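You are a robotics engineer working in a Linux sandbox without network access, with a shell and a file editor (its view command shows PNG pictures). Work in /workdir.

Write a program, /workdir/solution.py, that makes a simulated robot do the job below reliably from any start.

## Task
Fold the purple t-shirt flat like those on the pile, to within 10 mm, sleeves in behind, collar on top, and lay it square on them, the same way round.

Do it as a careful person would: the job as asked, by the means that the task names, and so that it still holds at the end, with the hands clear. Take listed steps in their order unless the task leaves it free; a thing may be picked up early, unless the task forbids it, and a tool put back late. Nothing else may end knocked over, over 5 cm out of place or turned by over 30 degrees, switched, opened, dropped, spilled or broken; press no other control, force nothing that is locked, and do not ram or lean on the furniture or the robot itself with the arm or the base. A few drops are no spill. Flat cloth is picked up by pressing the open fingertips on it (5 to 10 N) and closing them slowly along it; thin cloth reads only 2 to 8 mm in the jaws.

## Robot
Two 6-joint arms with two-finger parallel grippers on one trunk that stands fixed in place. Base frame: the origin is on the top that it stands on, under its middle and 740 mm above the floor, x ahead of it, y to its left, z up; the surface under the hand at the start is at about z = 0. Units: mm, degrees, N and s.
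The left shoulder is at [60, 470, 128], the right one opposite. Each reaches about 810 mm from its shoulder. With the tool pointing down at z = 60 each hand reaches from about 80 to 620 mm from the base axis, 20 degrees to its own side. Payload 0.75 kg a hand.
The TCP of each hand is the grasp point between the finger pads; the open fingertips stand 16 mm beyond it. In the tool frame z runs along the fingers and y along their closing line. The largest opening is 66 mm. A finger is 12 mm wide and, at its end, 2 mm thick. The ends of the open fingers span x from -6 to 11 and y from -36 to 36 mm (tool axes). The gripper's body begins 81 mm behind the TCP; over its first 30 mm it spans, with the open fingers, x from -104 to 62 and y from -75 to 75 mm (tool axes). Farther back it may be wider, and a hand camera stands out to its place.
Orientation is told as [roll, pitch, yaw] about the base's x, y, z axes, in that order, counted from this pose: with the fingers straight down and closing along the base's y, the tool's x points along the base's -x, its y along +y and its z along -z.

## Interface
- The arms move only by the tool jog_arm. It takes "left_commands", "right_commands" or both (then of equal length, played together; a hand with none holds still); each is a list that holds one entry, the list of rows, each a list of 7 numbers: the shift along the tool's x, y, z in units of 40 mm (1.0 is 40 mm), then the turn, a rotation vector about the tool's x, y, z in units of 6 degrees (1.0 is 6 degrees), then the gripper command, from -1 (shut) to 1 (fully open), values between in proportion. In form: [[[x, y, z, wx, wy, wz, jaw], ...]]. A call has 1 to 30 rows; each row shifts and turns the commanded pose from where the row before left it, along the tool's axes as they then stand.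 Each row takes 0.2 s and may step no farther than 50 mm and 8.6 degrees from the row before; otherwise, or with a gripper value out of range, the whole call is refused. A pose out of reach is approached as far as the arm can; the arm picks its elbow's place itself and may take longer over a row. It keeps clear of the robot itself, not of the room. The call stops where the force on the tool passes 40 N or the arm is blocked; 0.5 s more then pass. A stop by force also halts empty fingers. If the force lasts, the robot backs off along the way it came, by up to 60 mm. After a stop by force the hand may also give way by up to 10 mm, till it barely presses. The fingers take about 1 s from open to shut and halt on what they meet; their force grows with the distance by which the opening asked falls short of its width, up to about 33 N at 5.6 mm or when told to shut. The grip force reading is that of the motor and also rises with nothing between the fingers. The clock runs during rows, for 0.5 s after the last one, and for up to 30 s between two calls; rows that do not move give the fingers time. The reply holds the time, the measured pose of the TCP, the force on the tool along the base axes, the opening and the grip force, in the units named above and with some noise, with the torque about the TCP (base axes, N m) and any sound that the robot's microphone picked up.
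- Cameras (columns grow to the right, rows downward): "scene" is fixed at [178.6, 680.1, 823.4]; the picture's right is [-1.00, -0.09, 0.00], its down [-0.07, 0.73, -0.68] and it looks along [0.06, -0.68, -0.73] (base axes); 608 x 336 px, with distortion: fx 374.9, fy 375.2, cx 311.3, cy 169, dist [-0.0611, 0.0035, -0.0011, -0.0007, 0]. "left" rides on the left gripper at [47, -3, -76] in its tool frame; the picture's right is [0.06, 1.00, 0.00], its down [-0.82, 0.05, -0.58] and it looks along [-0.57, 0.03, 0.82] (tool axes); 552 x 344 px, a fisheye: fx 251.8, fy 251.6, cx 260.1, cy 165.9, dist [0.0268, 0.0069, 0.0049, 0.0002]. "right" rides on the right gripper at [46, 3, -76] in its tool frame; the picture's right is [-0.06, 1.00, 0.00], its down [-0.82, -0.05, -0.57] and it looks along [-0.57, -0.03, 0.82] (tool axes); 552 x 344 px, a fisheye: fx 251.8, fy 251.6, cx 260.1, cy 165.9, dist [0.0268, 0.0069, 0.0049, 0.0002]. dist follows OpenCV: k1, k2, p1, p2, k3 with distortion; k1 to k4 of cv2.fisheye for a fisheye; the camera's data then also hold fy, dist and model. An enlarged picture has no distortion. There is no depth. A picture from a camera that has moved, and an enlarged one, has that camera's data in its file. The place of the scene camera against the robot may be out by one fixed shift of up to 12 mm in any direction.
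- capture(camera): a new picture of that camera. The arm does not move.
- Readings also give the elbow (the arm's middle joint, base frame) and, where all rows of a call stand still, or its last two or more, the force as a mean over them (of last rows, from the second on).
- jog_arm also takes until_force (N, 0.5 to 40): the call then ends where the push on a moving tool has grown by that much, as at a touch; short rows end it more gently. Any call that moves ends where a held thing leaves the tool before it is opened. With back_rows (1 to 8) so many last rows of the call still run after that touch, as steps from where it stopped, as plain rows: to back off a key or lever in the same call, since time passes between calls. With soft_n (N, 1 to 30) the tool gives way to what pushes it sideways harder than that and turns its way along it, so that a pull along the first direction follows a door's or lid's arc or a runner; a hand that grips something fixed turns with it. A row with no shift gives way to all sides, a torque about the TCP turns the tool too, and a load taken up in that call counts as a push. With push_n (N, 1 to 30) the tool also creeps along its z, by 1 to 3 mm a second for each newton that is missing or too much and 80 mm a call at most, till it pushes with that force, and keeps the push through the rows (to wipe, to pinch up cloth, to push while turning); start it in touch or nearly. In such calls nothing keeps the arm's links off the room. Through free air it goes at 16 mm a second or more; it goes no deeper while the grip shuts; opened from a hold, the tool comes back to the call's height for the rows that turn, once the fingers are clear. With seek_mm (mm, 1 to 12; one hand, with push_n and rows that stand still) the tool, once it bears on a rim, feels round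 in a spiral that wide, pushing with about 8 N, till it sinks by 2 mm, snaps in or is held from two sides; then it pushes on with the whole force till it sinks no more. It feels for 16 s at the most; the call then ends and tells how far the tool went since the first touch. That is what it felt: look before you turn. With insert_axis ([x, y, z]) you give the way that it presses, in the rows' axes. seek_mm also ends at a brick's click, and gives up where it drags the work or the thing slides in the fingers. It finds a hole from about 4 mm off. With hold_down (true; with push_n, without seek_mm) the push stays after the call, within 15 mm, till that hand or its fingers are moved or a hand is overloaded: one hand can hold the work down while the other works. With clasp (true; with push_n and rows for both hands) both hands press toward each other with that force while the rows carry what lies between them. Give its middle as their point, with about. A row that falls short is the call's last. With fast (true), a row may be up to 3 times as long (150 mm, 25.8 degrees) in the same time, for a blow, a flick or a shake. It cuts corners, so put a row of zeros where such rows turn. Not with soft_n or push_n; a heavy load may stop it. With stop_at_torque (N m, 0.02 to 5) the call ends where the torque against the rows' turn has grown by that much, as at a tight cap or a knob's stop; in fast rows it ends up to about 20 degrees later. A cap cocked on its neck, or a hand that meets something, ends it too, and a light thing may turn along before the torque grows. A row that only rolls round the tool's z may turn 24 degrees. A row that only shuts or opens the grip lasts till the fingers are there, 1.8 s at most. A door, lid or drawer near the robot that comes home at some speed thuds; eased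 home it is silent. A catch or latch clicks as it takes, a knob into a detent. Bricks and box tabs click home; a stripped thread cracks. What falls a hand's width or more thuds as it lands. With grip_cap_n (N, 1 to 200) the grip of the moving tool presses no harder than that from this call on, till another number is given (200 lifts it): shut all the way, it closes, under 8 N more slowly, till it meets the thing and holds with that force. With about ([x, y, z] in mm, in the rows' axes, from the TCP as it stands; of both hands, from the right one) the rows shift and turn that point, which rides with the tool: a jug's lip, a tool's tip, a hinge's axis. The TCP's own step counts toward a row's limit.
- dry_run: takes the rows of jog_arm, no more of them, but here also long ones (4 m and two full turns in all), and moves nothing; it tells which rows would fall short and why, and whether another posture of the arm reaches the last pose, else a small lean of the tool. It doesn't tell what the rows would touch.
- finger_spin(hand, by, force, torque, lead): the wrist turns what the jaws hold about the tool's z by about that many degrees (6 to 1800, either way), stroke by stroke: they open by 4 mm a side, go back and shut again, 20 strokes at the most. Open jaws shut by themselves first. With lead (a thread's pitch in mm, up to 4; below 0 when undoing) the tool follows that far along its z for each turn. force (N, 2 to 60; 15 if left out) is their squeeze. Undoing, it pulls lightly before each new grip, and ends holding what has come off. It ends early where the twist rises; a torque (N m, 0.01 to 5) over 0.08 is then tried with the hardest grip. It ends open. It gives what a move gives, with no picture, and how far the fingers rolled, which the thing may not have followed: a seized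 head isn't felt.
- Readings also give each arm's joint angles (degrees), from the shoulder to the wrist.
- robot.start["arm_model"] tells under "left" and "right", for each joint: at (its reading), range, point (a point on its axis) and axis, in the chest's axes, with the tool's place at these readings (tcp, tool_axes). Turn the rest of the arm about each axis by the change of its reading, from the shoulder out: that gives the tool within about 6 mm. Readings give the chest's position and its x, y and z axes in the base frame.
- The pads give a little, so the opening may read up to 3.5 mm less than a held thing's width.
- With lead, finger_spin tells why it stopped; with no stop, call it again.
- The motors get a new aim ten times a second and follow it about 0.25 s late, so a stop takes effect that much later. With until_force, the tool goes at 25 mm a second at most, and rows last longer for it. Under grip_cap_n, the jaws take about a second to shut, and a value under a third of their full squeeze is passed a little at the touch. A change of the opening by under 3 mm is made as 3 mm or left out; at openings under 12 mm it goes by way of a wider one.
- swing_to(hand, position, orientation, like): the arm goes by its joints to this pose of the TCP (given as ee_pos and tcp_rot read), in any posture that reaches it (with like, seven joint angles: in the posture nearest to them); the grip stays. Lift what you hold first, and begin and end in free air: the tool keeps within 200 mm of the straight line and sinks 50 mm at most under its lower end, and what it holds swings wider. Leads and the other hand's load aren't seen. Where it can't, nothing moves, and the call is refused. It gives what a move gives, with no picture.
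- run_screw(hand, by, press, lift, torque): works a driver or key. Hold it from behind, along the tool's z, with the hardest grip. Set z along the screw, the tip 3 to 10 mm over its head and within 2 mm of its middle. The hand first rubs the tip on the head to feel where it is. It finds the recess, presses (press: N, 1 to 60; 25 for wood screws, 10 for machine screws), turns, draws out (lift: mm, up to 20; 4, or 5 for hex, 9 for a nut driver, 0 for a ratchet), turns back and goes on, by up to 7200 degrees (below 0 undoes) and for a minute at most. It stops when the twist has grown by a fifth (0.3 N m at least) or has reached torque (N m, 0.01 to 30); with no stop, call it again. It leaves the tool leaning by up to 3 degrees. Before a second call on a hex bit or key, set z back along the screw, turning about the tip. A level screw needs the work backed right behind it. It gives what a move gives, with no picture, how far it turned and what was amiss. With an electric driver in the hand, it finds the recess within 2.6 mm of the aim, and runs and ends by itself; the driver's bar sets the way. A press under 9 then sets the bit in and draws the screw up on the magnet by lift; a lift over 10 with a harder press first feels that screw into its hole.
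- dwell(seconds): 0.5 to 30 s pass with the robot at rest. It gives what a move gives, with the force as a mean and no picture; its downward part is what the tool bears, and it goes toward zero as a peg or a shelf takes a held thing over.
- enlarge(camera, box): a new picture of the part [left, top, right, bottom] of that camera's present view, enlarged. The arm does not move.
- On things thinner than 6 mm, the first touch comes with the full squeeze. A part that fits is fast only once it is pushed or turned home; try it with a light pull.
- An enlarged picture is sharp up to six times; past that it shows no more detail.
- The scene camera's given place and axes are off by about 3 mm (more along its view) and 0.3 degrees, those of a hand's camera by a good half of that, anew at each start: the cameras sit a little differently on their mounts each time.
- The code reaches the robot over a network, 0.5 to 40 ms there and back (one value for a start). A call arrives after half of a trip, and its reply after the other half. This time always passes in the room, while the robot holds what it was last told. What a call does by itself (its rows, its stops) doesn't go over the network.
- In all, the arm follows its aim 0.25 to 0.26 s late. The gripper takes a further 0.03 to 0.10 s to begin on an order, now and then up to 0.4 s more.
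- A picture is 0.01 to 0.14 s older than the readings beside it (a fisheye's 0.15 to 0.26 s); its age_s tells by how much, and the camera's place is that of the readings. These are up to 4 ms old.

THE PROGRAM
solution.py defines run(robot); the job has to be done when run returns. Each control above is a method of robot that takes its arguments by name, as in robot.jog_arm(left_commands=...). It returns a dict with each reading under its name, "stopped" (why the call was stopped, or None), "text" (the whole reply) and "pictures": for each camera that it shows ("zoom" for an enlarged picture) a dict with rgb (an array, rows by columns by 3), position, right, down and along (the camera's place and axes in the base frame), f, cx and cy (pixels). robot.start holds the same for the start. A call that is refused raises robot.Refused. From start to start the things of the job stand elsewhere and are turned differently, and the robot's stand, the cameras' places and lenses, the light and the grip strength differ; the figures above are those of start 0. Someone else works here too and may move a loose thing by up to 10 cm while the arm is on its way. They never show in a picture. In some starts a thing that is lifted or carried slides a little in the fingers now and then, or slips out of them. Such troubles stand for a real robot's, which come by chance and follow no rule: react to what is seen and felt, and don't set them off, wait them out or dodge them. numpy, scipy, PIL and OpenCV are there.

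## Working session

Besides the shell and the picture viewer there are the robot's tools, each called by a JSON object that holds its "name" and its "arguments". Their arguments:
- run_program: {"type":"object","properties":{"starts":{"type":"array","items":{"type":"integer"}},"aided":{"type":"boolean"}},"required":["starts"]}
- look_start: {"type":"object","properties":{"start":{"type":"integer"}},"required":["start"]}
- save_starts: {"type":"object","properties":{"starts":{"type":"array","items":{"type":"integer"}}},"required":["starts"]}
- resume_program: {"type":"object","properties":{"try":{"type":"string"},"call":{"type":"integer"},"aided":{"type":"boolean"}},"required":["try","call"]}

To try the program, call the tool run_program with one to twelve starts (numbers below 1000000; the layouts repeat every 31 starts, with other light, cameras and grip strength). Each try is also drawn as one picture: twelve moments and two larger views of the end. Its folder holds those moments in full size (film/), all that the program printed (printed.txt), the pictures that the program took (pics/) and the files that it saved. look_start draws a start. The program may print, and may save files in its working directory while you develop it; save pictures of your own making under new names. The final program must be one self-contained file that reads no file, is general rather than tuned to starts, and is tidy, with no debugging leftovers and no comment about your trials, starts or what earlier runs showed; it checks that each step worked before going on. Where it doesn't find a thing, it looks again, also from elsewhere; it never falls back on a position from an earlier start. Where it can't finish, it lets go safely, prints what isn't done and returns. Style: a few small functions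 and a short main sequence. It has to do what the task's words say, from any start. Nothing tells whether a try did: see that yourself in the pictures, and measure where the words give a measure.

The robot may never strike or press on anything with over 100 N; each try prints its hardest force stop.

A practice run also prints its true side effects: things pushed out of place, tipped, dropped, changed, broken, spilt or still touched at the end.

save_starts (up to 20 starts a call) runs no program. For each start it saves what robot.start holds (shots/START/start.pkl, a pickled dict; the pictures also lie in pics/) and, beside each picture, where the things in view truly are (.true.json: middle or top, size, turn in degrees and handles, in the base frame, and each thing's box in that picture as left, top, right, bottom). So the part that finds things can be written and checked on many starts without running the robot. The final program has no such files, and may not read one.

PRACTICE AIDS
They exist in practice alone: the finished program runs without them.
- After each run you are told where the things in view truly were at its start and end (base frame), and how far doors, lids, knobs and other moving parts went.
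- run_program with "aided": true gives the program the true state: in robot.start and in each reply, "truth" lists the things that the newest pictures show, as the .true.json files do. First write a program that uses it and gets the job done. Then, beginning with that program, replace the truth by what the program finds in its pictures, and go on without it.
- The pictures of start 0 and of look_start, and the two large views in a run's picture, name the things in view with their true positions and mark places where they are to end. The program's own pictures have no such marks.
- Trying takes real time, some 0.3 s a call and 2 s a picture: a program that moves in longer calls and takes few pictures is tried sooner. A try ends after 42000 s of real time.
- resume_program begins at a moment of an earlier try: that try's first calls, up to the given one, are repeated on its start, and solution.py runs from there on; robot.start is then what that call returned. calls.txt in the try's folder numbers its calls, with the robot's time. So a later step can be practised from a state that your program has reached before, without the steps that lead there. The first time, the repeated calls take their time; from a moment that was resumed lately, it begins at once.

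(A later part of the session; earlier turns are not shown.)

```bash
cd /workdir/runs; for n in 0 1 3 12 20 27 11 14 24 26 2 21; do echo "=== $n"; grep -E "^(ATTEMPT|ERRORS|JUDGE|package|TROUBLE|TimeoutError|[A-Za-z]*Error|Lost|half|END)" 031_start$n/log.txt | cut -c1-220 | sed "s/'minutes': 285, //; s/'deep'.*'down'/down/"; done
```

```text
=== 0
ATTEMPT Sun Jan  3 02:49:20 2027 {'mirror': 87, 'sv': 288, 'corner': 70, 'hem': -16, 'margin': 54, down: 32}
half 69.0 -56.0 8.928571428571429 423.0 -3.0
package 8417 turn -2.4 width 182 182 length 207 neck [-10.9 198.6]
JUDGE foot [ 91.7  97.8 115.9] body [ 90.   97.2 113.3] far 120 collar 8 turn -0.7 fill 0.914 z [32.9 25.2 31.6]
ERRORS {'width': 0.16, 'length': 0.49, 'place': 0.32, 'squareness': 0.78, 'height': 0.85, 'collar': 0.24, 'turn': 0.09} Sun Jan  3 04:46:33 2027
ATTEMPT Sun Jan  3 04:46:33 2027 {'mirror': 87, 'sv': 288, 'corner': 64, 'hem': -16, 'margin': 54, down: 48}
TROUBLE the shirt is not in view
TROUBLE the pinch caught nothing
half 54.0 -64.0 -3.7857142857142856 411.0 -9.0
package 8009 turn 3.1 width 168 168 length 211 neck [  2.6 200.5]
JUDGE foot [ 86.4  91.5 117.7] body [ 83.5  90.  114.5] far 121 collar -3 turn 2.6 fill 0.895 z [33.  28.6 24. ]
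ERRORS {'width': 1.92, 'length': 1.03, 'place': 0.36, 'squareness': 0.95, 'height': 0.82, 'collar': 0.34, 'turn': 0.33} Sun Jan  3 05:31:37 2027
ATTEMPT Sun Jan  3 05:31:37 2027 {'mirror': 87, 'sv': 278, 'corner': 64, 'hem': -24, 'margin': 54, down: 48}
TROUBLE the shirt is not in view
TimeoutError: time cap
END Sun Jan  3 07:33:07 2027
=== 1
ATTEMPT Sun Jan  3 02:48:58 2027 {'mirror': 91, 'sv': 288, 'corner': 70, 'hem': -16, 'margin': 42, down: 32}
half 52.0 -52.0 1.7142857142857142 403.0 -20.0
package 8833 turn -1.4 width 181 183 length 206 neck [ -4.5 191.7]
JUDGE foot [ 89.5 105.3 115.2] body [ 88.4 104.4 112.9] far 116 collar 15 turn -4.1 fill 0.908 z [31.6 28.5 32.1]
ERRORS {'width': 0.68, 'length': 0.0, 'place': 0.83, 'squareness': 0.84, 'height': 0.88, 'collar': 0.37, 'turn': 0.51} Sun Jan  3 03:57:04 2027
ATTEMPT Sun Jan  3 03:57:04 2027 {'mirror': 91, 'sv': 278, 'corner': 70, 'hem': -16, 'margin': 42, down: 48}
TROUBLE the shirt is not in view
TROUBLE the pinch caught nothing
TROUBLE the pinch caught nothing
half 58.0 -64.0 -3.0714285714285716 412.0 -12.0
package 8728 turn 3.5 width 186 186 length 214 neck [  1.5 187.8]
JUDGE foot [ 92.1  99.1 117.4] body [ 92.3  97.6 115.9] far 100 collar 19 turn -9.5 fill 0.932 z [27.  30.2 28.7]
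ERRORS {'width': 0.35, 'length': 1.67, 'place': 0.95, 'squareness': 0.62, 'height': 0.82, 'collar': 0.82, 'turn': 1.19} Sun Jan  3 06:15:17 2027
ATTEMPT Sun Jan  3 06:15:17 2027 {'mirror': 87, 'sv': 278, 'corner': 70, 'hem': -16, 'margin': 42, down: 32}
TROUBLE the shirt is not in view
TROUBLE the pinch caught nothing
half 59.0 -55.0 -5.285714285714286 412.0 -12.0
package 8118 turn 4.4 width 175 181 length 204 neck [ 10.9 188.5]
JUDGE foot [ 86.6  93.1 112. ] body [ 88.7  91.2 110.2] far 112 collar 7 turn -2.0 fill 0.917 z [29.5 27.1 32.9]
ERRORS {'width': 1.02, 'length': 0.82, 'place': 0.14, 'squareness': 0.76, 'height': 0.85, 'collar': 0.31, 'turn': 0.25} Sun Jan  3 07:03:26 2027
TimeoutError: time cap
END Sun Jan  3 07:03:26 2027
=== 3
ATTEMPT Sun Jan  3 02:49:23 2027 {'mirror': 87, 'sv': 288, 'corner': 64, 'hem': -16, 'margin': 42, down: 48}
half 66.0 -39.0 -0.07142857142857142 396.0 -21.0
package 8368 turn 6.7 width 165 182 length 203 neck [  3.8 186.3]
TROUBLE the pinch caught nothing
package 8489 turn 7.5 width 162 185 length 207 neck [  5.2 189. ]
TROUBLE the pinch caught nothing
package 8771 turn 7.0 width 172 187 length 210 neck [  3.3 192.3]
JUDGE foot [106.2 116.2 107.3] body [101.9 111.9 101.2] far 137 collar -6 turn 7.8 fill 0.883 z [30.8 26.6 29.9]
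ERRORS {'width': 4.48, 'length': 1.15, 'place': 1.88, 'squareness': 1.06, 'height': 0.83, 'collar': 0.54, 'turn': 0.97} Sun Jan  3 03:47:29 2027
ATTEMPT Sun Jan  3 03:47:29 2027 {'mirror': 91, 'sv': 288, 'corner': 70, 'hem': -24, 'margin': 54, down: 48}
TROUBLE the shirt is not in view
TROUBLE the pinch caught nothing
half 77.0 -65.0 -13.928571428571429 413.0 -10.0
package 9010 turn 2.6 width 184 188 length 219 neck [  0.3 204.1]
JUDGE foot [ 98.8 119.4 110.4] body [ 95.6 116.9 106.6] far 135 collar -9 turn 1.6 fill 0.875 z [26.  31.1 25.1]
ERRORS {'width': 3.89, 'length': 1.57, 'place': 1.46, 'squareness': 1.14, 'height': 0.78, 'collar': 0.99, 'turn': 0.19} Sun Jan  3 04:55:07 2027
ATTEMPT Sun Jan  3 04:55:07 2027 {'mirror': 87, 'sv': 288, 'corner': 64, 'hem': -24, 'margin': 54, down: 48}
TROUBLE the shirt is not in view
TROUBLE the pinch caught nothing
half 62.0 -45.0 3.9285714285714284 405.0 -10.0
TROUBLE This attempt ends: stopped in row 4 (right hand): the held thing left the tool; the commanded pose is now the measured one
ERRORS None Sun Jan  3 05:35:40 2027
ATTEMPT Sun Jan  3 05:35:40 2027 {'mirror': 87, 'sv': 288, 'corner': 70, 'hem': -16, 'margin': 42, down: 48}
TROUBLE a pose was out of reach
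half 65.0 -46.0 -7.214285714285714 412.0 -9.0
package 8700 turn 2.1 width 192 192 length 200 neck [ -3.8 182.9]
JUDGE foot [100.5  99.7 107.9] body [101.5  98.5 104.5] far 115 collar 11 turn -3.7 fill 0.937 z [30.1 26.  29.6]
ERRORS {'width': 1.31, 'length': 1.25, 'place': 0.45, 'squareness': 0.57, 'height': 0.82, 'collar': 0.57, 'turn': 0.46} Sun Jan  3 07:17:53 2027
TimeoutError: time cap
END Sun Jan  3 07:17:53 2027
=== 12
ATTEMPT Sun Jan  3 02:49:22 2027 {'mirror': 91, 'sv': 278, 'corner': 64, 'hem': -16, 'margin': 54, down: 48}
half 61.0 -51.0 6.285714285714286 411.0 -13.0
package 8148 turn 3.9 width 164 178 length 206 neck [ -0.3 189.2]
JUDGE foot [ 86.   94.  112.5] body [ 82.4  88.6 110.8] far 114 collar 20 turn -2.6 fill 0.938 z [38.2 31.9 33.8]
ERRORS {'width': 2.28, 'length': 0.58, 'place': 0.34, 'squareness': 0.57, 'height': 0.99, 'collar': 0.85, 'turn': 0.32} Sun Jan  3 03:34:31 2027
ATTEMPT Sun Jan  3 03:34:31 2027 {'mirror': 87, 'sv': 288, 'corner': 70, 'hem': -24, 'margin': 42, down: 32}
TROUBLE the shirt is not in view
half 69.0 -73.0 -2.9285714285714284 411.0 -21.0
package 8334 turn -2.9 width 180 182 length 203 neck [ -2.7 189.2]
JUDGE foot [ 91.4 113.9 117.2] body [ 92.9 105.3 116.4] far 115 collar 25 turn -6.4 fill 0.892 z [25.8 31.8 26.3]
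ERRORS {'width': 2.55, 'length': 0.15, 'place': 1.06, 'squareness': 0.98, 'height': 0.8, 'collar': 0.77, 'turn': 0.8} Sun Jan  3 04:29:41 2027
ATTEMPT Sun Jan  3 04:29:41 2027 {'mirror': 87, 'sv': 288, 'corner': 70, 'hem': -24, 'margin': 42, down: 32}
TROUBLE the shirt is not in view
TROUBLE the pinch caught nothing
half 59.0 -54.0 -6.0 416.0 -12.0
package 8149 turn 2.3 width 174 182 length 199 neck [ -5.2 192.4]
JUDGE foot [ 90.3 100.  108. ] body [ 90.2  98.8 103.1] far 119 collar 3 turn -2.1 fill 0.916 z [32.8 22.4 24. ]
ERRORS {'width': 0.18, 'length': 0.88, 'place': 0.76, 'squareness': 0.77, 'height': 0.75, 'collar': 0.02, 'turn': 0.26} Sun Jan  3 05:10:04 2027
ATTEMPT Sun Jan  3 05:10:04 2027 {'mirror': 87, 'sv': 278, 'corner': 70, 'hem': -16, 'margin': 54, down: 48}
TROUBLE the shirt is not in view
half 59.0 -62.0 3.2857142857142856 409.0 -3.0
package 8276 turn 1.1 width 184 184 length 207 neck [  0.1 191.7]
JUDGE foot [ 87.4  99.5 114. ] body [ 89.1  99.6 111.4] far 126 collar 4 turn -2.7 fill 0.898 z [33.8 27.6 29. ]
ERRORS {'width': 0.05, 'length': 1.1, 'place': 0.72, 'squareness': 0.93, 'height': 0.86, 'collar': 0.01, 'turn': 0.33} Sun Jan  3 06:19:56 2027
ATTEMPT Sun Jan  3 06:19:56 2027 {'mirror': 87, 'sv': 278, 'corner': 64, 'hem': -24, 'margin': 54, down: 48}
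TROUBLE the shirt is not in view
half 58.0 -48.0 1.5714285714285714 414.0 -13.0
package 8195 turn 1.8 width 176 177 length 207 neck [ -3.4 192. ]
JUDGE foot [ 91.3  95.  113.3] body [ 90.2  94.2 111. ] far 117 collar 16 turn -7.6 fill 0.903 z [38.3 35.6 30.6]
ERRORS {'width': 0.37, 'length': 0.09, 'place': 0.24, 'squareness': 0.88, 'height': 1.0, 'collar': 0.72, 'turn': 0.95} Sun Jan  3 07:18:46 2027
TimeoutError: time cap
END Sun Jan  3 07:18:46 2027
=== 20
ATTEMPT Sun Jan  3 02:48:58 2027 {'mirror': 91, 'sv': 288, 'corner': 70, 'hem': -16, 'margin': 42, down: 48}
half 80.0 -40.0 -1.0714285714285714 408.0 -18.0
package 8662 turn 2.0 width 185 185 length 206 neck [ -4.6 202.3]
JUDGE foot [ 95.  112.4 107.1] body [ 95.6 110.1 102.6] far 125 collar 4 turn 2.8 fill 0.898 z [24.8 25.3 23.4]
ERRORS {'width': 2.71, 'length': 0.19, 'place': 1.12, 'squareness': 0.93, 'height': 0.7, 'collar': 0.18, 'turn': 0.36} Sun Jan  3 03:36:56 2027
ATTEMPT Sun Jan  3 03:36:56 2027 {'mirror': 91, 'sv': 288, 'corner': 70, 'hem': -16, 'margin': 42, down: 48}
TROUBLE the shirt is not in view
TROUBLE the pinch caught nothing
TROUBLE the cloth is out of reach
TROUBLE the cloth is out of reach
TROUBLE the cloth is out of reach
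TROUBLE the cloth is out of reach
TROUBLE the cloth is out of reach
TROUBLE the cloth is out of reach
TROUBLE the cloth is out of reach
TROUBLE the cloth is out of reach
TROUBLE the cloth is out of reach
TROUBLE the cloth is out of reach
TROUBLE the cloth is out of reach
TROUBLE the cloth is out of reach
TROUBLE the cloth is out of reach
TROUBLE the cloth is out of reach
TROUBLE the cloth is out of reach
TROUBLE the cloth is out of reach
TROUBLE the cloth is out of reach
TROUBLE the cloth is out of reach
TROUBLE the cloth is out of reach
TROUBLE the cloth is out of reach
TROUBLE the cloth is out of reach
TROUBLE This attempt ends: the shirt did not come flat
ERRORS None Sun Jan  3 04:07:49 2027
ATTEMPT Sun Jan  3 04:07:49 2027 {'mirror': 91, 'sv': 288, 'corner': 64, 'hem': -24, 'margin': 54, down: 32}
TROUBLE the cloth is out of reach
TROUBLE the cloth is out of reach
TROUBLE the cloth is out of reach
TROUBLE the cloth is out of reach
TROUBLE the cloth is out of reach
TROUBLE the cloth is out of reach
TROUBLE the cloth is out of reach
TROUBLE the cloth is out of reach
TROUBLE the cloth is out of reach
TROUBLE the cloth is out of reach
TROUBLE the cloth is out of reach
TROUBLE the cloth is out of reach
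TROUBLE the cloth is out of reach
TROUBLE the cloth is out of reach
TROUBLE the cloth is out of reach
TROUBLE the cloth is out of reach
TROUBLE the cloth is out of reach
TROUBLE the cloth is out of reach
TROUBLE the cloth is out of reach
TROUBLE the cloth is out of reach
TROUBLE the cloth is out of reach
TROUBLE the cloth is out of reach
TROUBLE the cloth is out of reach
TROUBLE the cloth is out of reach
TROUBLE This attempt ends: the shirt did not come flat
ERRORS None Sun Jan  3 04:12:14 2027
ATTEMPT Sun Jan  3 04:12:14 2027 {'mirror': 91, 'sv': 288, 'corner': 64, 'hem': -24, 'margin': 54, down: 48}
TROUBLE the cloth is out of reach
TROUBLE the cloth is out of reach
TROUBLE the cloth is out of reach
TROUBLE the cloth is out of reach
TROUBLE the cloth is out of reach
TROUBLE the cloth is out of reach
TROUBLE the cloth is out of reach
TROUBLE the cloth is out of reach
TROUBLE the cloth is out of reach
TROUBLE the cloth is out of reach
TROUBLE the cloth is out of reach
TROUBLE the cloth is out of reach
TROUBLE the cloth is out of reach
TROUBLE the cloth is out of reach
TROUBLE the cloth is out of reach
TROUBLE the cloth is out of reach
TROUBLE the cloth is out of reach
TROUBLE the cloth is out of reach
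TROUBLE the cloth is out of reach
TROUBLE the cloth is out of reach
TROUBLE the cloth is out of reach
TROUBLE the cloth is out of reach
TROUBLE the cloth is out of reach
TROUBLE the cloth is out of reach
TROUBLE This attempt ends: the shirt did not come flat
ERRORS None Sun Jan  3 04:16:43 2027
ATTEMPT Sun Jan  3 04:16:43 2027 {'mirror': 91, 'sv': 278, 'corner': 64, 'hem': -24, 'margin': 54, down: 32}
TROUBLE the cloth is out of reach
TROUBLE the cloth is out of reach
TROUBLE the cloth is out of reach
TROUBLE the cloth is out of reach
TROUBLE the cloth is out of reach
TROUBLE the cloth is out of reach
TROUBLE the cloth is out of reach
TROUBLE the cloth is out of reach
TROUBLE the cloth is out of reach
TROUBLE the cloth is out of reach
TROUBLE the cloth is out of reach
TROUBLE the cloth is out of reach
TROUBLE the cloth is out of reach
TROUBLE the cloth is out of reach
TROUBLE the cloth is out of reach
TROUBLE the cloth is out of reach
TROUBLE the cloth is out of reach
TROUBLE the cloth is out of reach
TROUBLE the cloth is out of reach
TROUBLE the cloth is out of reach
TROUBLE the cloth is out of reach
TROUBLE the cloth is out of reach
TROUBLE the cloth is out of reach
TROUBLE the cloth is out of reach
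TROUBLE This attempt ends: the shirt did not come flat
ERRORS None Sun Jan  3 04:21:03 2027
ATTEMPT Sun Jan  3 04:21:03 2027 {'mirror': 91, 'sv': 288, 'corner': 70, 'hem': -24, 'margin': 54, down: 48}
TROUBLE the cloth is out of reach
TROUBLE the cloth is out of reach
TROUBLE the cloth is out of reach
TROUBLE the cloth is out of reach
TROUBLE the cloth is out of reach
TROUBLE the cloth is out of reach
TROUBLE the cloth is out of reach
TROUBLE the cloth is out of reach
TROUBLE the cloth is out of reach
TROUBLE the cloth is out of reach
TROUBLE the cloth is out of reach
TROUBLE the cloth is out of reach
TROUBLE the cloth is out of reach
TROUBLE the cloth is out of reach
TROUBLE the cloth is out of reach
TROUBLE the cloth is out of reach
TROUBLE the cloth is out of reach
TROUBLE the cloth is out of reach
TROUBLE the cloth is out of reach
TROUBLE the cloth is out of reach
TROUBLE the cloth is out of reach
TROUBLE the cloth is out of reach
TROUBLE the cloth is out of reach
TROUBLE the cloth is out of reach
TROUBLE This attempt ends: the shirt did not come flat
ERRORS None Sun Jan  3 04:25:30 2027
ATTEMPT Sun Jan  3 04:25:30 2027 {'mirror': 87, 'sv': 278, 'corner': 64, 'hem': -16, 'margin': 42, down: 32}
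TROUBLE the cloth is out of reach
TROUBLE the cloth is out of reach
TROUBLE the cloth is out of reach
TROUBLE the cloth is out of reach
TROUBLE the cloth is out of reach
TROUBLE the cloth is out of reach
TROUBLE the cloth is out of reach
TROUBLE the cloth is out of reach
TROUBLE the cloth is out of reach
TROUBLE the cloth is out of reach
TROUBLE the cloth is out of reach
TROUBLE the cloth is out of reach
TROUBLE the cloth is out of reach
TROUBLE the cloth is out of reach
TROUBLE the cloth is out of reach
TROUBLE the cloth is out of reach
TROUBLE the cloth is out of reach
TROUBLE the cloth is out of reach
TROUBLE the cloth is out of reach
TROUBLE the cloth is out of reach
TROUBLE the cloth is out of reach
TROUBLE the cloth is out of reach
TROUBLE the cloth is out of reach
TROUBLE the cloth is out of reach
TROUBLE This attempt ends: the shirt did not come flat
ERRORS None Sun Jan  3 04:29:53 2027
ATTEMPT Sun Jan  3 04:29:53 2027 {'mirror': 91, 'sv': 278, 'corner': 70, 'hem': -24, 'margin': 42, down: 48}
TROUBLE the cloth is out of reach
TROUBLE the cloth is out of reach
TROUBLE the cloth is out of reach
TROUBLE the cloth is out of reach
TROUBLE the cloth is out of reach
TROUBLE the cloth is out of reach
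TROUBLE the cloth is out of reach
TROUBLE the cloth is out of reach
TROUBLE the cloth is out of reach
TROUBLE the cloth is out of reach
TROUBLE the cloth is out of reach
TROUBLE the cloth is out of reach
TROUBLE the cloth is out of reach
TROUBLE the cloth is out of reach
TROUBLE the cloth is out of reach
TROUBLE the cloth is out of reach
TROUBLE the cloth is out of reach
TROUBLE the cloth is out of reach
TROUBLE the cloth is out of reach
< truncated lines 293-709 >
...th is out of reach
TROUBLE the cloth is out of reach
TROUBLE the cloth is out of reach
TROUBLE the cloth is out of reach
TROUBLE the cloth is out of reach
TROUBLE the cloth is out of reach
TROUBLE the cloth is out of reach
TROUBLE the cloth is out of reach
TROUBLE the cloth is out of reach
TROUBLE the cloth is out of reach
TROUBLE the cloth is out of reach
half 45.0 -59.0 -10.714285714285714 416.0 -15.0
package 7815 turn 3.8 width 171 175 length 205 neck [  2.8 197.3]
JUDGE foot [ 86.3 103.2 116.3] body [ 83.8  99.4 114.1] far 105 collar -19 turn 4.6 fill 0.894 z [35.9 33.1 32.9]
ERRORS {'width': 0.28, 'length': 1.2, 'place': 0.97, 'squareness': 0.96, 'height': 0.97, 'collar': 1.38, 'turn': 0.57} Sun Jan  3 06:48:01 2027
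ATTEMPT Sun Jan  3 06:48:01 2027 {'mirror': 87, 'sv': 278, 'corner': 64, 'hem': -16, 'margin': 54, down: 48}
TROUBLE the shirt is not in view
TROUBLE a pose was out of reach
TROUBLE a pose was out of reach
TimeoutError: time cap
END Sun Jan  3 07:35:30 2027
=== 27
ATTEMPT Sun Jan  3 02:49:13 2027 {'mirror': 91, 'sv': 278, 'corner': 64, 'hem': -24, 'margin': 54, down: 48}
half 51.0 -61.0 6.571428571428571 409.0 -8.0
package 8717 turn 5.1 width 167 179 length 218 neck [  0.3 201.5]
TROUBLE the pinch caught nothing
package 8801 turn 9.6 width 169 183 length 215 neck [ -0.  198.2]
TROUBLE the pinch caught nothing
package 8726 turn 11.3 width 168 181 length 215 neck [ -2.4 197.6]
TROUBLE the pinch caught nothing
TROUBLE This attempt ends: the cloth could not be pinched
ERRORS None Sun Jan  3 03:34:53 2027
ATTEMPT Sun Jan  3 03:34:53 2027 {'mirror': 87, 'sv': 288, 'corner': 64, 'hem': -24, 'margin': 54, down: 48}
half 52.0 -57.0 -4.714285714285714 413.0 -12.0
package 9013 turn 3.8 width 179 188 length 222 neck [  2.1 207.8]
JUDGE foot [105.3 118.4 116.9] body [103.4 114.3 115.4] far 129 collar -27 turn 9.0 fill 0.816 z [32.3 30.9 28.8]
ERRORS {'width': 4.68, 'length': 1.85, 'place': 0.73, 'squareness': 1.67, 'height': 0.88, 'collar': 1.66, 'turn': 1.13} Sun Jan  3 04:55:20 2027
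ATTEMPT Sun Jan  3 04:55:20 2027 {'mirror': 91, 'sv': 288, 'corner': 64, 'hem': -16, 'margin': 42, down: 48}
TROUBLE the shirt is not in view
TROUBLE This attempt ends: a side did not stay folded
ERRORS None Sun Jan  3 06:03:30 2027
ATTEMPT Sun Jan  3 06:03:30 2027 {'mirror': 87, 'sv': 288, 'corner': 70, 'hem': -24, 'margin': 54, down: 32}
half 53.0 -58.0 -7.428571428571429 411.0 -13.0
package 8432 turn 4.4 width 174 174 length 212 neck [  6.7 200.7]
JUDGE foot [101.1 102.5 110. ] body [ 98.6  96.1 108.1] far 126 collar -43 turn 13.2 fill 0.861 z [32.4 28.9 32.1]
ERRORS {'width': 1.8, 'length': 0.62, 'place': 0.88, 'squareness': 1.27, 'height': 0.89, 'collar': 2.21, 'turn': 1.65} Sun Jan  3 06:24:22 2027
ATTEMPT Sun Jan  3 06:24:22 2027 {'mirror': 87, 'sv': 278, 'corner': 70, 'hem': -16, 'margin': 54, down: 32}
TROUBLE the shirt is not in view
TimeoutError: time cap
END Sun Jan  3 07:34:15 2027
=== 11
ATTEMPT Sun Jan  3 02:49:01 2027 {'mirror': 87, 'sv': 278, 'corner': 64, 'hem': -16, 'margin': 54, down: 48}
TROUBLE a pose was out of reach
half 66.0 -61.0 -3.857142857142857 411.0 -10.0
TROUBLE This attempt ends: the cloth is not in the jaws
ERRORS None Sun Jan  3 04:16:35 2027
ATTEMPT Sun Jan  3 04:16:35 2027 {'mirror': 91, 'sv': 278, 'corner': 64, 'hem': -16, 'margin': 42, down: 48}
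TROUBLE stopped in row 3 (right hand): the held thing left the tool; the commanded pose is now the measured one
half 63.0 -47.0 -0.14285714285714285 408.0 -13.0
package 8332 turn 4.6 width 179 179 length 208 neck [  1.5 197.5]
JUDGE foot [ 97.6 102.1 113.5] body [ 97.4  98.5 111.5] far 123 collar -21 turn 5.4 fill 0.834 z [27.5 29.9 34. ]
ERRORS {'width': 1.23, 'length': 0.72, 'place': 0.55, 'squareness': 1.51, 'height': 0.87, 'collar': 1.17, 'turn': 0.68} Sun Jan  3 05:16:33 2027
ATTEMPT Sun Jan  3 05:16:33 2027 {'mirror': 91, 'sv': 278, 'corner': 64, 'hem': -24, 'margin': 54, down: 48}
TROUBLE the shirt is not in view
TROUBLE the pinch caught nothing
half 61.0 -39.0 -0.07142857142857142 406.0 -14.0
package 8205 turn 4.1 width 157 175 length 209 neck [  0.6 201.6]
JUDGE foot [107.8  96.1 113.3] body [103.6  92.4 112.9] far 124 collar -54 turn 18.2 fill 0.820 z [22.9 23.3 30.7]
ERRORS {'width': 1.6, 'length': 1.03, 'place': 0.75, 'squareness': 1.64, 'height': 0.73, 'collar': 2.37, 'turn': 2.27} Sun Jan  3 06:53:48 2027
ATTEMPT Sun Jan  3 06:53:48 2027 {'mirror': 87, 'sv': 278, 'corner': 70, 'hem': -16, 'margin': 42, down: 32}
TROUBLE the shirt is not in view
TROUBLE the pinch caught nothing
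TimeoutError: time cap
END Sun Jan  3 07:36:51 2027
=== 14
ATTEMPT Sun Jan  3 02:49:02 2027 {'mirror': 91, 'sv': 278, 'corner': 64, 'hem': -24, 'margin': 54, down: 32}
half 66.0 -53.0 5.428571428571429 413.0 -14.0
package 9774 turn 0.6 width 181 194 length 221 neck [-11.3 209.8]
JUDGE foot [110.6 100.7 112.9] body [107.6  95.7 108.9] far 130 collar 16 turn 1.8 fill 0.883 z [25.7 25.9 30.9]
ERRORS {'width': 2.9, 'length': 1.23, 'place': 1.06, 'squareness': 1.06, 'height': 0.79, 'collar': 1.06, 'turn': 0.23} Sun Jan  3 04:49:12 2027
ATTEMPT Sun Jan  3 04:49:12 2027 {'mirror': 87, 'sv': 278, 'corner': 70, 'hem': -16, 'margin': 54, down: 32}
TROUBLE the shirt is not in view
half 66.0 -51.0 -5.214285714285714 420.0 -10.0
package 9254 turn 4.2 width 203 203 length 209 neck [  2.  204.4]
JUDGE foot [114.6 111.9 112.9] body [113.8 104.1 111. ] far 128 collar 16 turn -2.9 fill 0.870 z [28.5 18.5 23.9]
ERRORS {'width': 5.06, 'length': 1.24, 'place': 0.82, 'squareness': 1.18, 'height': 0.67, 'collar': 0.85, 'turn': 0.36} Sun Jan  3 06:24:31 2027
ATTEMPT Sun Jan  3 06:24:31 2027 {'mirror': 87, 'sv': 278, 'corner': 70, 'hem': -24, 'margin': 54, down: 32}
TROUBLE the shirt is not in view
TROUBLE the pinch caught nothing
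half 79.0 -44.0 3.5 408.0 -22.0
package 9026 turn 1.1 width 184 188 length 211 neck [-13.9 202.7]
JUDGE foot [101.9 109.5 113.4] body [100.9 103.8 110.5] far 121 collar 37 turn -5.7 fill 0.904 z [22.5 25.3 21.1]
ERRORS {'width': 2.91, 'length': 0.34, 'place': 0.48, 'squareness': 0.88, 'height': 0.66, 'collar': 1.67, 'turn': 0.71} Sun Jan  3 07:33:57 2027
TimeoutError: time cap
END Sun Jan  3 07:33:57 2027
=== 24
ATTEMPT Sun Jan  3 02:49:24 2027 {'mirror': 91, 'sv': 288, 'corner': 64, 'hem': -16, 'margin': 42, down: 48}
half 53.0 -56.0 -3.357142857142857 408.0 -13.0
package 8561 turn 5.4 width 173 179 length 207 neck [  7.3 195.7]
JUDGE foot [ 98.6 103.7 116.2] body [ 98.4  99.7 114.3] far 120 collar -10 turn 5.2 fill 0.875 z [27.3 30.6 33. ]
ERRORS {'width': 1.61, 'length': 0.72, 'place': 0.29, 'squareness': 1.14, 'height': 0.87, 'collar': 0.62, 'turn': 0.65} Sun Jan  3 04:05:47 2027
ATTEMPT Sun Jan  3 04:05:47 2027 {'mirror': 91, 'sv': 278, 'corner': 70, 'hem': -16, 'margin': 54, down: 32}
TROUBLE the shirt is not in view
half 66.0 -51.0 15.642857142857142 401.0 -14.0
package 8402 turn 2.2 width 195 198 length 204 neck [-19.3 187. ]
JUDGE foot [100.  113.9 111.8] body [ 98.1 109.9 107.8] far 130 collar 18 turn -12.2 fill 0.867 z [30.2 34.9 28.5]
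ERRORS {'width': 3.27, 'length': 1.15, 'place': 1.14, 'squareness': 1.21, 'height': 0.89, 'collar': 0.57, 'turn': 1.52} Sun Jan  3 05:29:16 2027
ATTEMPT Sun Jan  3 05:29:16 2027 {'mirror': 91, 'sv': 278, 'corner': 70, 'hem': -24, 'margin': 54, down: 48}
TROUBLE the shirt is not in view
TROUBLE the pinch caught nothing
half 74.0 -59.0 12.357142857142858 401.0 -24.0
package 9128 turn 0.6 width 187 187 length 216 neck [ -4.5 203.7]
JUDGE foot [108.5 129.3 114.5] body [106.6 125.4 112.6] far 126 collar -0 turn 5.2 fill 0.861 z [19.9 29.1 31.7]
ERRORS {'width': 6.69, 'length': 1.21, 'place': 1.15, 'squareness': 1.27, 'height': 0.77, 'collar': 0.52, 'turn': 0.65} Sun Jan  3 06:36:54 2027
ATTEMPT Sun Jan  3 06:36:54 2027 {'mirror': 87, 'sv': 288, 'corner': 64, 'hem': -16, 'margin': 54, down: 32}
TROUBLE the shirt is not in view
TROUBLE the pinch caught nothing
TROUBLE stopped in row 4 (left hand): the held thing left the tool; the commanded pose is now the measured one
TimeoutError: time cap
END Sun Jan  3 07:33:08 2027
=== 26
ATTEMPT Sun Jan  3 02:49:00 2027 {'mirror': 91, 'sv': 288, 'corner': 64, 'hem': -16, 'margin': 54, down: 32}
half 62.0 -44.0 12.142857142857142 417.0 -9.0
package 8253 turn 1.8 width 162 182 length 211 neck [ -2.6 193.2]
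JUDGE foot [112.  113.8 113.3] body [108.3 111.2 109.5] far 121 collar -25 turn 11.2 fill 0.813 z [27.8 24.5 30.5]
ERRORS {'width': 4.98, 'length': 0.17, 'place': 0.52, 'squareness': 1.7, 'height': 0.79, 'collar': 1.3, 'turn': 1.4} Sun Jan  3 03:33:41 2027
ATTEMPT Sun Jan  3 03:33:41 2027 {'mirror': 91, 'sv': 288, 'corner': 64, 'hem': -16, 'margin': 54, down: 32}
TROUBLE the shirt is not in view
TROUBLE the cloth is not in the jaws
half 58.0 -48.0 4.0 405.0 -19.0
package 8155 turn 4.0 width 170 178 length 202 neck [ -3.7 190.6]
JUDGE foot [104.8 110.2 110. ] body [101.  103.9 106.8] far 122 collar -15 turn 5.8 fill 0.886 z [31.8 30.2 31.3]
ERRORS {'width': 3.43, 'length': 0.03, 'place': 0.73, 'squareness': 1.04, 'height': 0.89, 'collar': 0.88, 'turn': 0.73} Sun Jan  3 04:38:31 2027
ATTEMPT Sun Jan  3 04:38:31 2027 {'mirror': 87, 'sv': 288, 'corner': 64, 'hem': -24, 'margin': 42, down: 32}
TROUBLE the shirt is not in view
half 59.0 -57.0 14.142857142857142 408.0 -4.0
package 8716 turn -0.3 width 171 182 length 216 neck [ -6.2 203.4]
JUDGE foot [ 96.1 122.5 115.5] body [ 93.  111.7 111. ] far 132 collar -22 turn 6.9 fill 0.822 z [31.9 30.7 27.4]
ERRORS {'width': 3.78, 'length': 1.81, 'place': 1.52, 'squareness': 1.62, 'height': 0.86, 'collar': 1.8, 'turn': 0.86} Sun Jan  3 05:33:35 2027
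ATTEMPT Sun Jan  3 05:33:35 2027 {'mirror': 91, 'sv': 288, 'corner': 64, 'hem': -16, 'margin': 54, down: 32}
TROUBLE the shirt is not in view
TROUBLE the pinch caught nothing
half 56.0 -51.0 11.0 415.0 -9.0
package 8955 turn -0.9 width 192 192 length 207 neck [-19.3 198. ]
TROUBLE the pinch caught nothing
package 9036 turn 1.7 width 189 191 length 205 neck [-26.9 194.4]
JUDGE foot [109.6 108.1 108.8] body [107.6  99.9 104.2] far 128 collar 9 turn -2.6 fill 0.899 z [28.9 29.7 34.4]
ERRORS {'width': 3.8, 'length': 0.42, 'place': 1.22, 'squareness': 0.92, 'height': 0.89, 'collar': 0.5, 'turn': 0.33} Sun Jan  3 07:12:16 2027
TimeoutError: time cap
END Sun Jan  3 07:12:16 2027
=== 2
ATTEMPT Sun Jan  3 02:49:13 2027 {'mirror': 91, 'sv': 288, 'corner': 64, 'hem': -24, 'margin': 42, down: 32}
TROUBLE a pose was out of reach
half 55.0 -53.0 -8.714285714285714 401.0 -23.0
package 7884 turn 4.4 width 165 167 length 206 neck [  3.  190.9]
JUDGE foot [ 86.1  84.7 110.3] body [ 84.8  82.6 108.3] far 126 collar 13 turn -0.8 fill 0.939 z [29.8 31.5 27. ]
ERRORS {'width': 2.8, 'length': 0.71, 'place': 0.89, 'squareness': 0.55, 'height': 0.84, 'collar': 0.7, 'turn': 0.1} Sun Jan  3 03:36:34 2027
ATTEMPT Sun Jan  3 03:36:34 2027 {'mirror': 91, 'sv': 288, 'corner': 64, 'hem': -24, 'margin': 42, down: 48}
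TROUBLE the shirt is not in view
TROUBLE the pinch caught nothing
TROUBLE the cloth is out of reach
half 49.0 -58.0 -1.5 422.0 -18.0
package 8353 turn -4.3 width 191 192 length 193 neck [ 11.4 183.5]
JUDGE foot [104.8  98.8 107.2] body [103.   97.9 105.1] far 114 collar -18 turn -1.7 fill 0.858 z [34.4 30.7 32.5]
ERRORS {'width': 1.81, 'length': 1.25, 'place': 0.38, 'squareness': 1.29, 'height': 0.93, 'collar': 0.76, 'turn': 0.21} Sun Jan  3 04:47:59 2027
ATTEMPT Sun Jan  3 04:47:59 2027 {'mirror': 87, 'sv': 288, 'corner': 64, 'hem': -24, 'margin': 42, down: 32}
TROUBLE the shirt is not in view
TROUBLE the pinch caught nothing
TROUBLE the cloth is out of reach
half 69.0 -63.0 8.428571428571429 409.0 -2.0
package 8601 turn -0.5 width 181 184 length 204 neck [ -2.8 191. ]
JUDGE foot [ 96.  100.1 114.1] body [ 96.  100.1 108.1] far 123 collar 6 turn -3.3 fill 0.924 z [31.3 27.8 33.8]
ERRORS {'width': 1.01, 'length': 0.29, 'place': 0.73, 'squareness': 0.69, 'height': 0.89, 'collar': 0.26, 'turn': 0.42} Sun Jan  3 05:40:35 2027
ATTEMPT Sun Jan  3 05:40:35 2027 {'mirror': 91, 'sv': 278, 'corner': 64, 'hem': -16, 'margin': 54, down: 48}
TROUBLE the shirt is not in view
TROUBLE This attempt ends: the cloth is out of reach
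ERRORS None Sun Jan  3 06:17:46 2027
ATTEMPT Sun Jan  3 06:17:46 2027 {'mirror': 91, 'sv': 288, 'corner': 64, 'hem': -16, 'margin': 54, down: 48}
TROUBLE This attempt ends: the cloth is out of reach
ERRORS None Sun Jan  3 06:29:39 2027
ATTEMPT Sun Jan  3 06:29:39 2027 {'mirror': 91, 'sv': 278, 'corner': 64, 'hem': -24, 'margin': 42, down: 48}
TROUBLE the cloth is out of reach
TROUBLE a pose was out of reach
half 67.0 -64.0 9.214285714285714 418.0 -7.0
package 8730 turn 0.8 width 177 189 length 207 neck [ -7.1 196.4]
JUDGE foot [ 96.   97.6 108. ] body [ 94.   97.7 104.2] far 123 collar 10 turn 1.0 fill 0.911 z [22.8 24.9 33.8]
ERRORS {'width': 0.37, 'length': 0.28, 'place': 0.91, 'squareness': 0.81, 'height': 0.78, 'collar': 0.47, 'turn': 0.12} Sun Jan  3 07:22:05 2027
TimeoutError: time cap
END Sun Jan  3 07:22:05 2027
=== 21
ATTEMPT Sun Jan  3 02:48:56 2027 {'mirror': 87, 'sv': 278, 'corner': 64, 'hem': -24, 'margin': 42, down: 32}
half 62.0 -47.0 0.2857142857142857 414.0 -11.0
package 8624 turn 0.5 width 186 186 length 213 neck [ -0.6 202.6]
TROUBLE the pinch caught nothing
package 8887 turn 3.8 width 187 187 length 216 neck [  0.3 206.5]
TROUBLE the pinch caught nothing
package 9067 turn 5.0 width 182 183 length 222 neck [ -1.7 211.6]
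TROUBLE the pinch caught nothing
TROUBLE This attempt ends: the cloth could not be pinched
ERRORS None Sun Jan  3 03:57:35 2027
ATTEMPT Sun Jan  3 03:57:35 2027 {'mirror': 87, 'sv': 288, 'corner': 64, 'hem': -24, 'margin': 42, down: 32}
half 54.0 -43.0 -5.714285714285714 415.0 -10.0
package 8395 turn 1.0 width 177 178 length 208 neck [  2.1 192.7]
JUDGE foot [104.6  95.3 111.3] body [103.5  94.8 109.4] far 124 collar -6 turn -0.4 fill 0.900 z [30.1 30.  32.4]
ERRORS {'width': 1.48, 'length': 0.6, 'place': 0.72, 'squareness': 0.91, 'height': 0.88, 'collar': 0.09, 'turn': 0.06} Sun Jan  3 04:54:13 2027
ATTEMPT Sun Jan  3 04:54:13 2027 {'mirror': 91, 'sv': 278, 'corner': 70, 'hem': -16, 'margin': 54, down: 48}
TROUBLE the shirt is not in view
half 68.0 -74.0 -16.142857142857142 413.0 -10.0
package 9298 turn -0.7 width 193 193 length 215 neck [ -4.1 206.4]
JUDGE no print 9671
ERRORS {'front': inf} Sun Jan  3 06:01:20 2027
ATTEMPT Sun Jan  3 06:01:20 2027 {'mirror': 91, 'sv': 278, 'corner': 70, 'hem': -16, 'margin': 54, down: 48}
TROUBLE the shirt is not in view
TROUBLE the pinch caught nothing
half 71.0 -65.0 0.5 402.0 -21.0
package 8735 turn 5.9 width 172 182 length 210 neck [ -3.5 189.4]
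TROUBLE the pinch caught nothing
package 8784 turn 3.3 width 168 185 length 214 neck [ -4.1 192. ]
TROUBLE the pinch caught nothing
package 8832 turn 0.4 width 169 186 length 212 neck [ -1.5 193.1]
TROUBLE the pinch caught nothing
TROUBLE This attempt ends: the cloth could not be pinched
ERRORS None Sun Jan  3 07:06:00 2027
TimeoutError: time cap
END Sun Jan  3 07:06:00 2027
```

```bash
cd /workdir/dev; cat charts.py; cat gaps.py; cat fr2.py; ls
```

```text
"""charts.py RUN scale ncol [x0,x1,y0,y1] start:pattern ...  -> /tmp/a.png (x up, y left)"""
import sys,glob,pickle,numpy as np,cv2,os,re
run=sys.argv[1]; sc=float(sys.argv[2]); nc=int(sys.argv[3]); win=sys.argv[4]; ims=[]
for a in sys.argv[5:]:
    s,pat=(a.split(':')+['*'])[:2]; r=run
    if '/' in s: r,s=s.split('/')
    d=f'/workdir/runs/{r}_start{s}' if r!='m' else f'/tmp/m_start{s}'
    fs=[f for f in sorted(glob.glob(d+'/c[0-9]*.pkl')) if pat=='*' or re.search(pat,os.path.basename(f)[1:-4])]
    if os.environ.get('LAST'): fs=fs[-int(os.environ['LAST']):]
    for f in fs:
        c=pickle.load(open(f,'rb')); H,W=c['seen'].shape; cell=c.get('cell',2.)
        if win=='all': x0,y0=c['corner']; x1,y1=x0+H*cell,y0+W*cell
        elif win[0]=='c':
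            R=float(win[1:]); m=np.concatenate([np.reshape(l,(-1,2)) for l in c['lines']]) if c['lines'] else np.array([c['corner']+np.array([H,W])*cell/2]); m=(m.min(0)+m.max(0))/2; x0,x1,y0,y1=m[0]-R,m[0]+R,m[1]-R,m[1]+R
        else: x0,x1,y0,y1=map(float,win.split(','))
        h,w=int((x1-x0)*sc),int((y1-y0)*sc)
        M=np.float32([[-1/sc/cell,0,(y1-c['corner'][1])/cell],[0,-1/sc/cell,(x1-c['corner'][0])/cell]])
        src=c['rgb'][:,:,::-1]
        if sc*cell<0.8: src=cv2.GaussianBlur(src,(0,0),0.35/(sc*cell))
        im=cv2.warpAffine(src,M,(w,h),flags=cv2.WARP_INVERSE_MAP|cv2.INTER_LINEAR)
        g=float(os.environ.get('GAM',0.8)); im=(255*(im/255.)**g).astype(np.uint8)
        px=lambda p:np.c_[(y1-np.atleast_2d(p)[:,1])*sc,(x1-np.atleast_2d(p)[:,0])*sc].round().astype(np.int32)
        if not os.environ.get('NOL'):
            for l in c['lines']: cv2.polylines(im,[px(l)],True,(0,200,0),1)
        for m in c['marks']: cv2.drawMarker(im,tuple(px(m)[0]),(0,255,255),0,9)
        if not os.environ.get('NOG'):
            log=open(d+'/log.txt').read().split('== chart '+os.path.basename(f)[1:-4])[1].split('== chart')[0]
            for g in re.findall(r"'(left|right)': \(array\(\[\s*(-?\d+)\.,\s*(-?\d+)\.\]\), (-?\d+)",log):
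                p=np.array(g[1:3],float); e=np.array([np.cos(np.radians(float(g[3]))),np.sin(np.radians(float(g[3])))])
                col=(0,255,255) if g[0]=='left' else (255,0,255); cv2.line(im,tuple(px(p)[0]),tuple(px(p+35*e)[0]),col,1); cv2.circle(im,tuple(px(p)[0]),3,col,1)
        t=c['truth']
        if t and not os.environ.get('NOT'):
            for k,p in enumerate(t['own_corners']+[t['neck']]): cv2.circle(im,tuple(px(p)[0]),2,[(0,0,255),(0,128,255),(255,255,0),(0,255,0),(255,255,255)][k],-1)
        if c['pile'] and os.environ.get('PILE'):
            p=c['pile']; a=np.radians(p['yaw']); R=np.array([[np.cos(a),np.sin(a)],[-np.sin(a),np.cos(a)]])
            cv2.polylines(im,[px(np.array([[1,1],[1,-1],[-1,-1],[-1,1]])*[94.5,114.5]@R+p['centre'][:2])],True,(0,0,255),1)
        n=f"{s} {os.path.basename(f)[1:-4]}"+(f" z{t['top_z']:.0f}" if t else '')
        cv2.putText(im,n,(2,11),0,0.4,(0,0,0),3); cv2.putText(im,n,(2,11),0,0.4,(0,255,255),1); ims.append(im)
    if os.environ.get('ROW'):
        while len(ims)%nc: ims.append(np.zeros_like(ims[0]))
h=max(i.shape[0] for i in ims); w=max(i.shape[1] for i in ims)
ims=[np.pad(i,((0,h-i.shape[0]+1),(0,w-i.shape[1]+1),(0,0))) for i in ims]
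while len(ims)%nc: ims.append(np.zeros_like(ims[0]))
cv2.imwrite(os.environ.get('OUT','/tmp/a.png'),np.vstack([np.hstack(ims[i:i+nc]) for i in range(0,len(ims),nc)]))
import sys,glob,re,numpy as np,os,pickle
for run in sys.argv[1:]:
  for d in sorted(glob.glob(f'/workdir/runs/{run}_start*')):
    L=open(d+'/log.txt').read().split('\n')
    for i,l in enumerate(L):
        if 'pinch<carry<transfer' in l and 'touch<' not in l:
            g=re.findall(r'gap=([\d.]+)',l); F=re.findall(r'F=\[(.*?)\]',l); lag=re.findall(r'array\(\[(.*?)\]',L[i-1])
            nx=next((x for x in L[i:i+60] if x.startswith('== chart')),''); g2=re.findall(r'gap=([\d.]+)',next(x for x in L[i+1:] if x.startswith('#')))
            half=[x for x in L[:i] if 'pinch<carry<flip<fold_half' in x and 'touch<' not in x]
            res=''
            if '_end' in nx:
                c=pickle.load(open(f"{d}/c{nx.split()[2]}.pkl",'rb')); t=c['pile']; A=np.radians(t['yaw']+90); M=np.array([[np.sin(A),-np.cos(A)],[np.cos(A),np.sin(A)]])
                res=f"neck {((np.array(c['truth']['neck'][:2])-t['centre'][:2])@M.T).round()} pile {t['centre'][:2]}"
            print(d[14:].replace('_start','/').ljust(7),nx.split()[2] if nx else '','gap',*g,'->',*g2,'Fz',*[f.split(',')[2] for f in F],'lagz',*[x.split(',')[2].strip() for x in lag],res)
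import numpy as np, sim
from scipy.optimize import least_squares
S=sim.load(); np.set_printoptions(precision=2,suppress=True,linewidth=200)
def jac(q):
    t0,a0=S.forward('left',q); out=[]
    for j in range(6):
        t,a=S.forward('left',q+np.eye(6)[j]*0.01)
        pts=lambda t,a:np.stack([t,t-216*a[...,2],t+100*a[...,0]],-2)
        out.append((pts(t,a)-pts(t0,a0))/0.01)
    return np.stack(out,1)   # n,6,3pts,3
def feats(cmd,dq):
    J=jac(cmd); return np.concatenate([np.tanh(dq/2)[...,None],J[...,2]],-1),J[:,:,0]
allX=[];allE=[];allJ=[];ids=[]
for n in (0,12,20,3):
    D=np.load(f'/workdir/runs/028_start{n}/friction.npy'); side=D[:,0]; old,cmd,bef,rd=(D[:,1+6*i:7+6*i] for i in range(4))
    X,J=feats(cmd,cmd-bef); e=cmd-rd; ok=abs(e).max(1)<4
    allX.append(X[ok]);allE.append(e[ok]);allJ.append(J[ok]);ids.append((n*10+side)[ok])
X,E,J,I=map(np.concatenate,(allX,allE,allJ,ids))
def rep(tag,R): 
    t=np.einsum('nj,njk->nk',R,J); print(tag.ljust(22),'joint sd',R.std(0),'tip rms',np.sqrt((t**2).mean(0)),'p95 z',np.percentile(abs(t[:,2]),95).round(1))
rep('raw',E)
def fit(X,E,const=None):
    R=E.copy(); C=[]
    for j in range(6):
        A=X[:,j] if const is None else np.c_[X[:,j],const]
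        c=least_squares(lambda c:np.r_[A@c-E[:,j],0.05*c],np.zeros(A.shape[1]),loss='soft_l1',f_scale=0.3).x; R[:,j]-=A@c; C.append(c)
    return R,np.array(C)
R,C=fit(X[...,:1],E); rep('sign only',R)
R,C=fit(X,E); rep('global',R); print(C)
R,C=fit(X,E,((I%10==1)*2.-1)[:,None]); rep('global+side',R); print(C)
R=E.copy()
for i in np.unique(I):
    m=I==i; R[m],C=fit(X[m],E[m],np.ones((m.sum(),1))); print(i,'d',C[:,0],'const',C[:,-1])
rep('per arm',R)
Q=[];DQ=[]
for n in (0,12,20,3):
    D=np.load(f'/workdir/runs/028_start{n}/friction.npy'); old,cmd,bef,rd=(D[:,1+6*i:7+6*i] for i in range(4)); ok=abs(cmd-rd).max(1)<4
    Q.append(cmd[ok]);DQ.append((cmd-old)[ok])
Q,DQ=np.concatenate(Q),np.concatenate(DQ)
t,a=S.forward('left',Q); r=S.norm((t-S.SHOULDER['left'])[:,:2]); rw=S.norm((t-216*a[...,2]-S.SHOULDER['left'])[:,:2])
for w in (1,2,3,5):
  for name,F in (('r',[r]),('r,1',[r,r*0+500]),('rw',[rw]),('rw,1',[rw,r*0+500]),('r,rw',[r,rw]),('r,rw,1',[r,rw,r*0+500])):
    T=np.tanh(DQ/w)*[0.25,0.6,0.55,0.35,0.22,0.35]
    tz=np.einsum('nj,nj->n',E-T,J[...,2]); A=np.stack(F,1)*J[:,1,2:]/1000
    c=least_squares(lambda c:A@c-tz,np.zeros(len(F)),loss='soft_l1',f_scale=3).x
    R=E-T; R[:,1]-=np.stack(F,1)@c/1000; rep(f'{w} {name} {c}',R)
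__pycache__
cal2.py
cal3.py
calib0.py
calib1.py
charts.py
dry.py
e1.py
e2.py
folds.py
fr.py
fr2.py
gaps.py
hull.py
lib.py
m1.py
maps.py
mock.py
offl.py
pm.py
pm2.py
pr.py
pr2.py
roll.py
ropes.py
sheet.py
shl.py
sim.py
sites.py
sl.py
snaps.py
st1.py
steps.py
t1.py
t2.py
t3.py
t4.py
t5.py
t6.py
tri.py
truth.pkl
```

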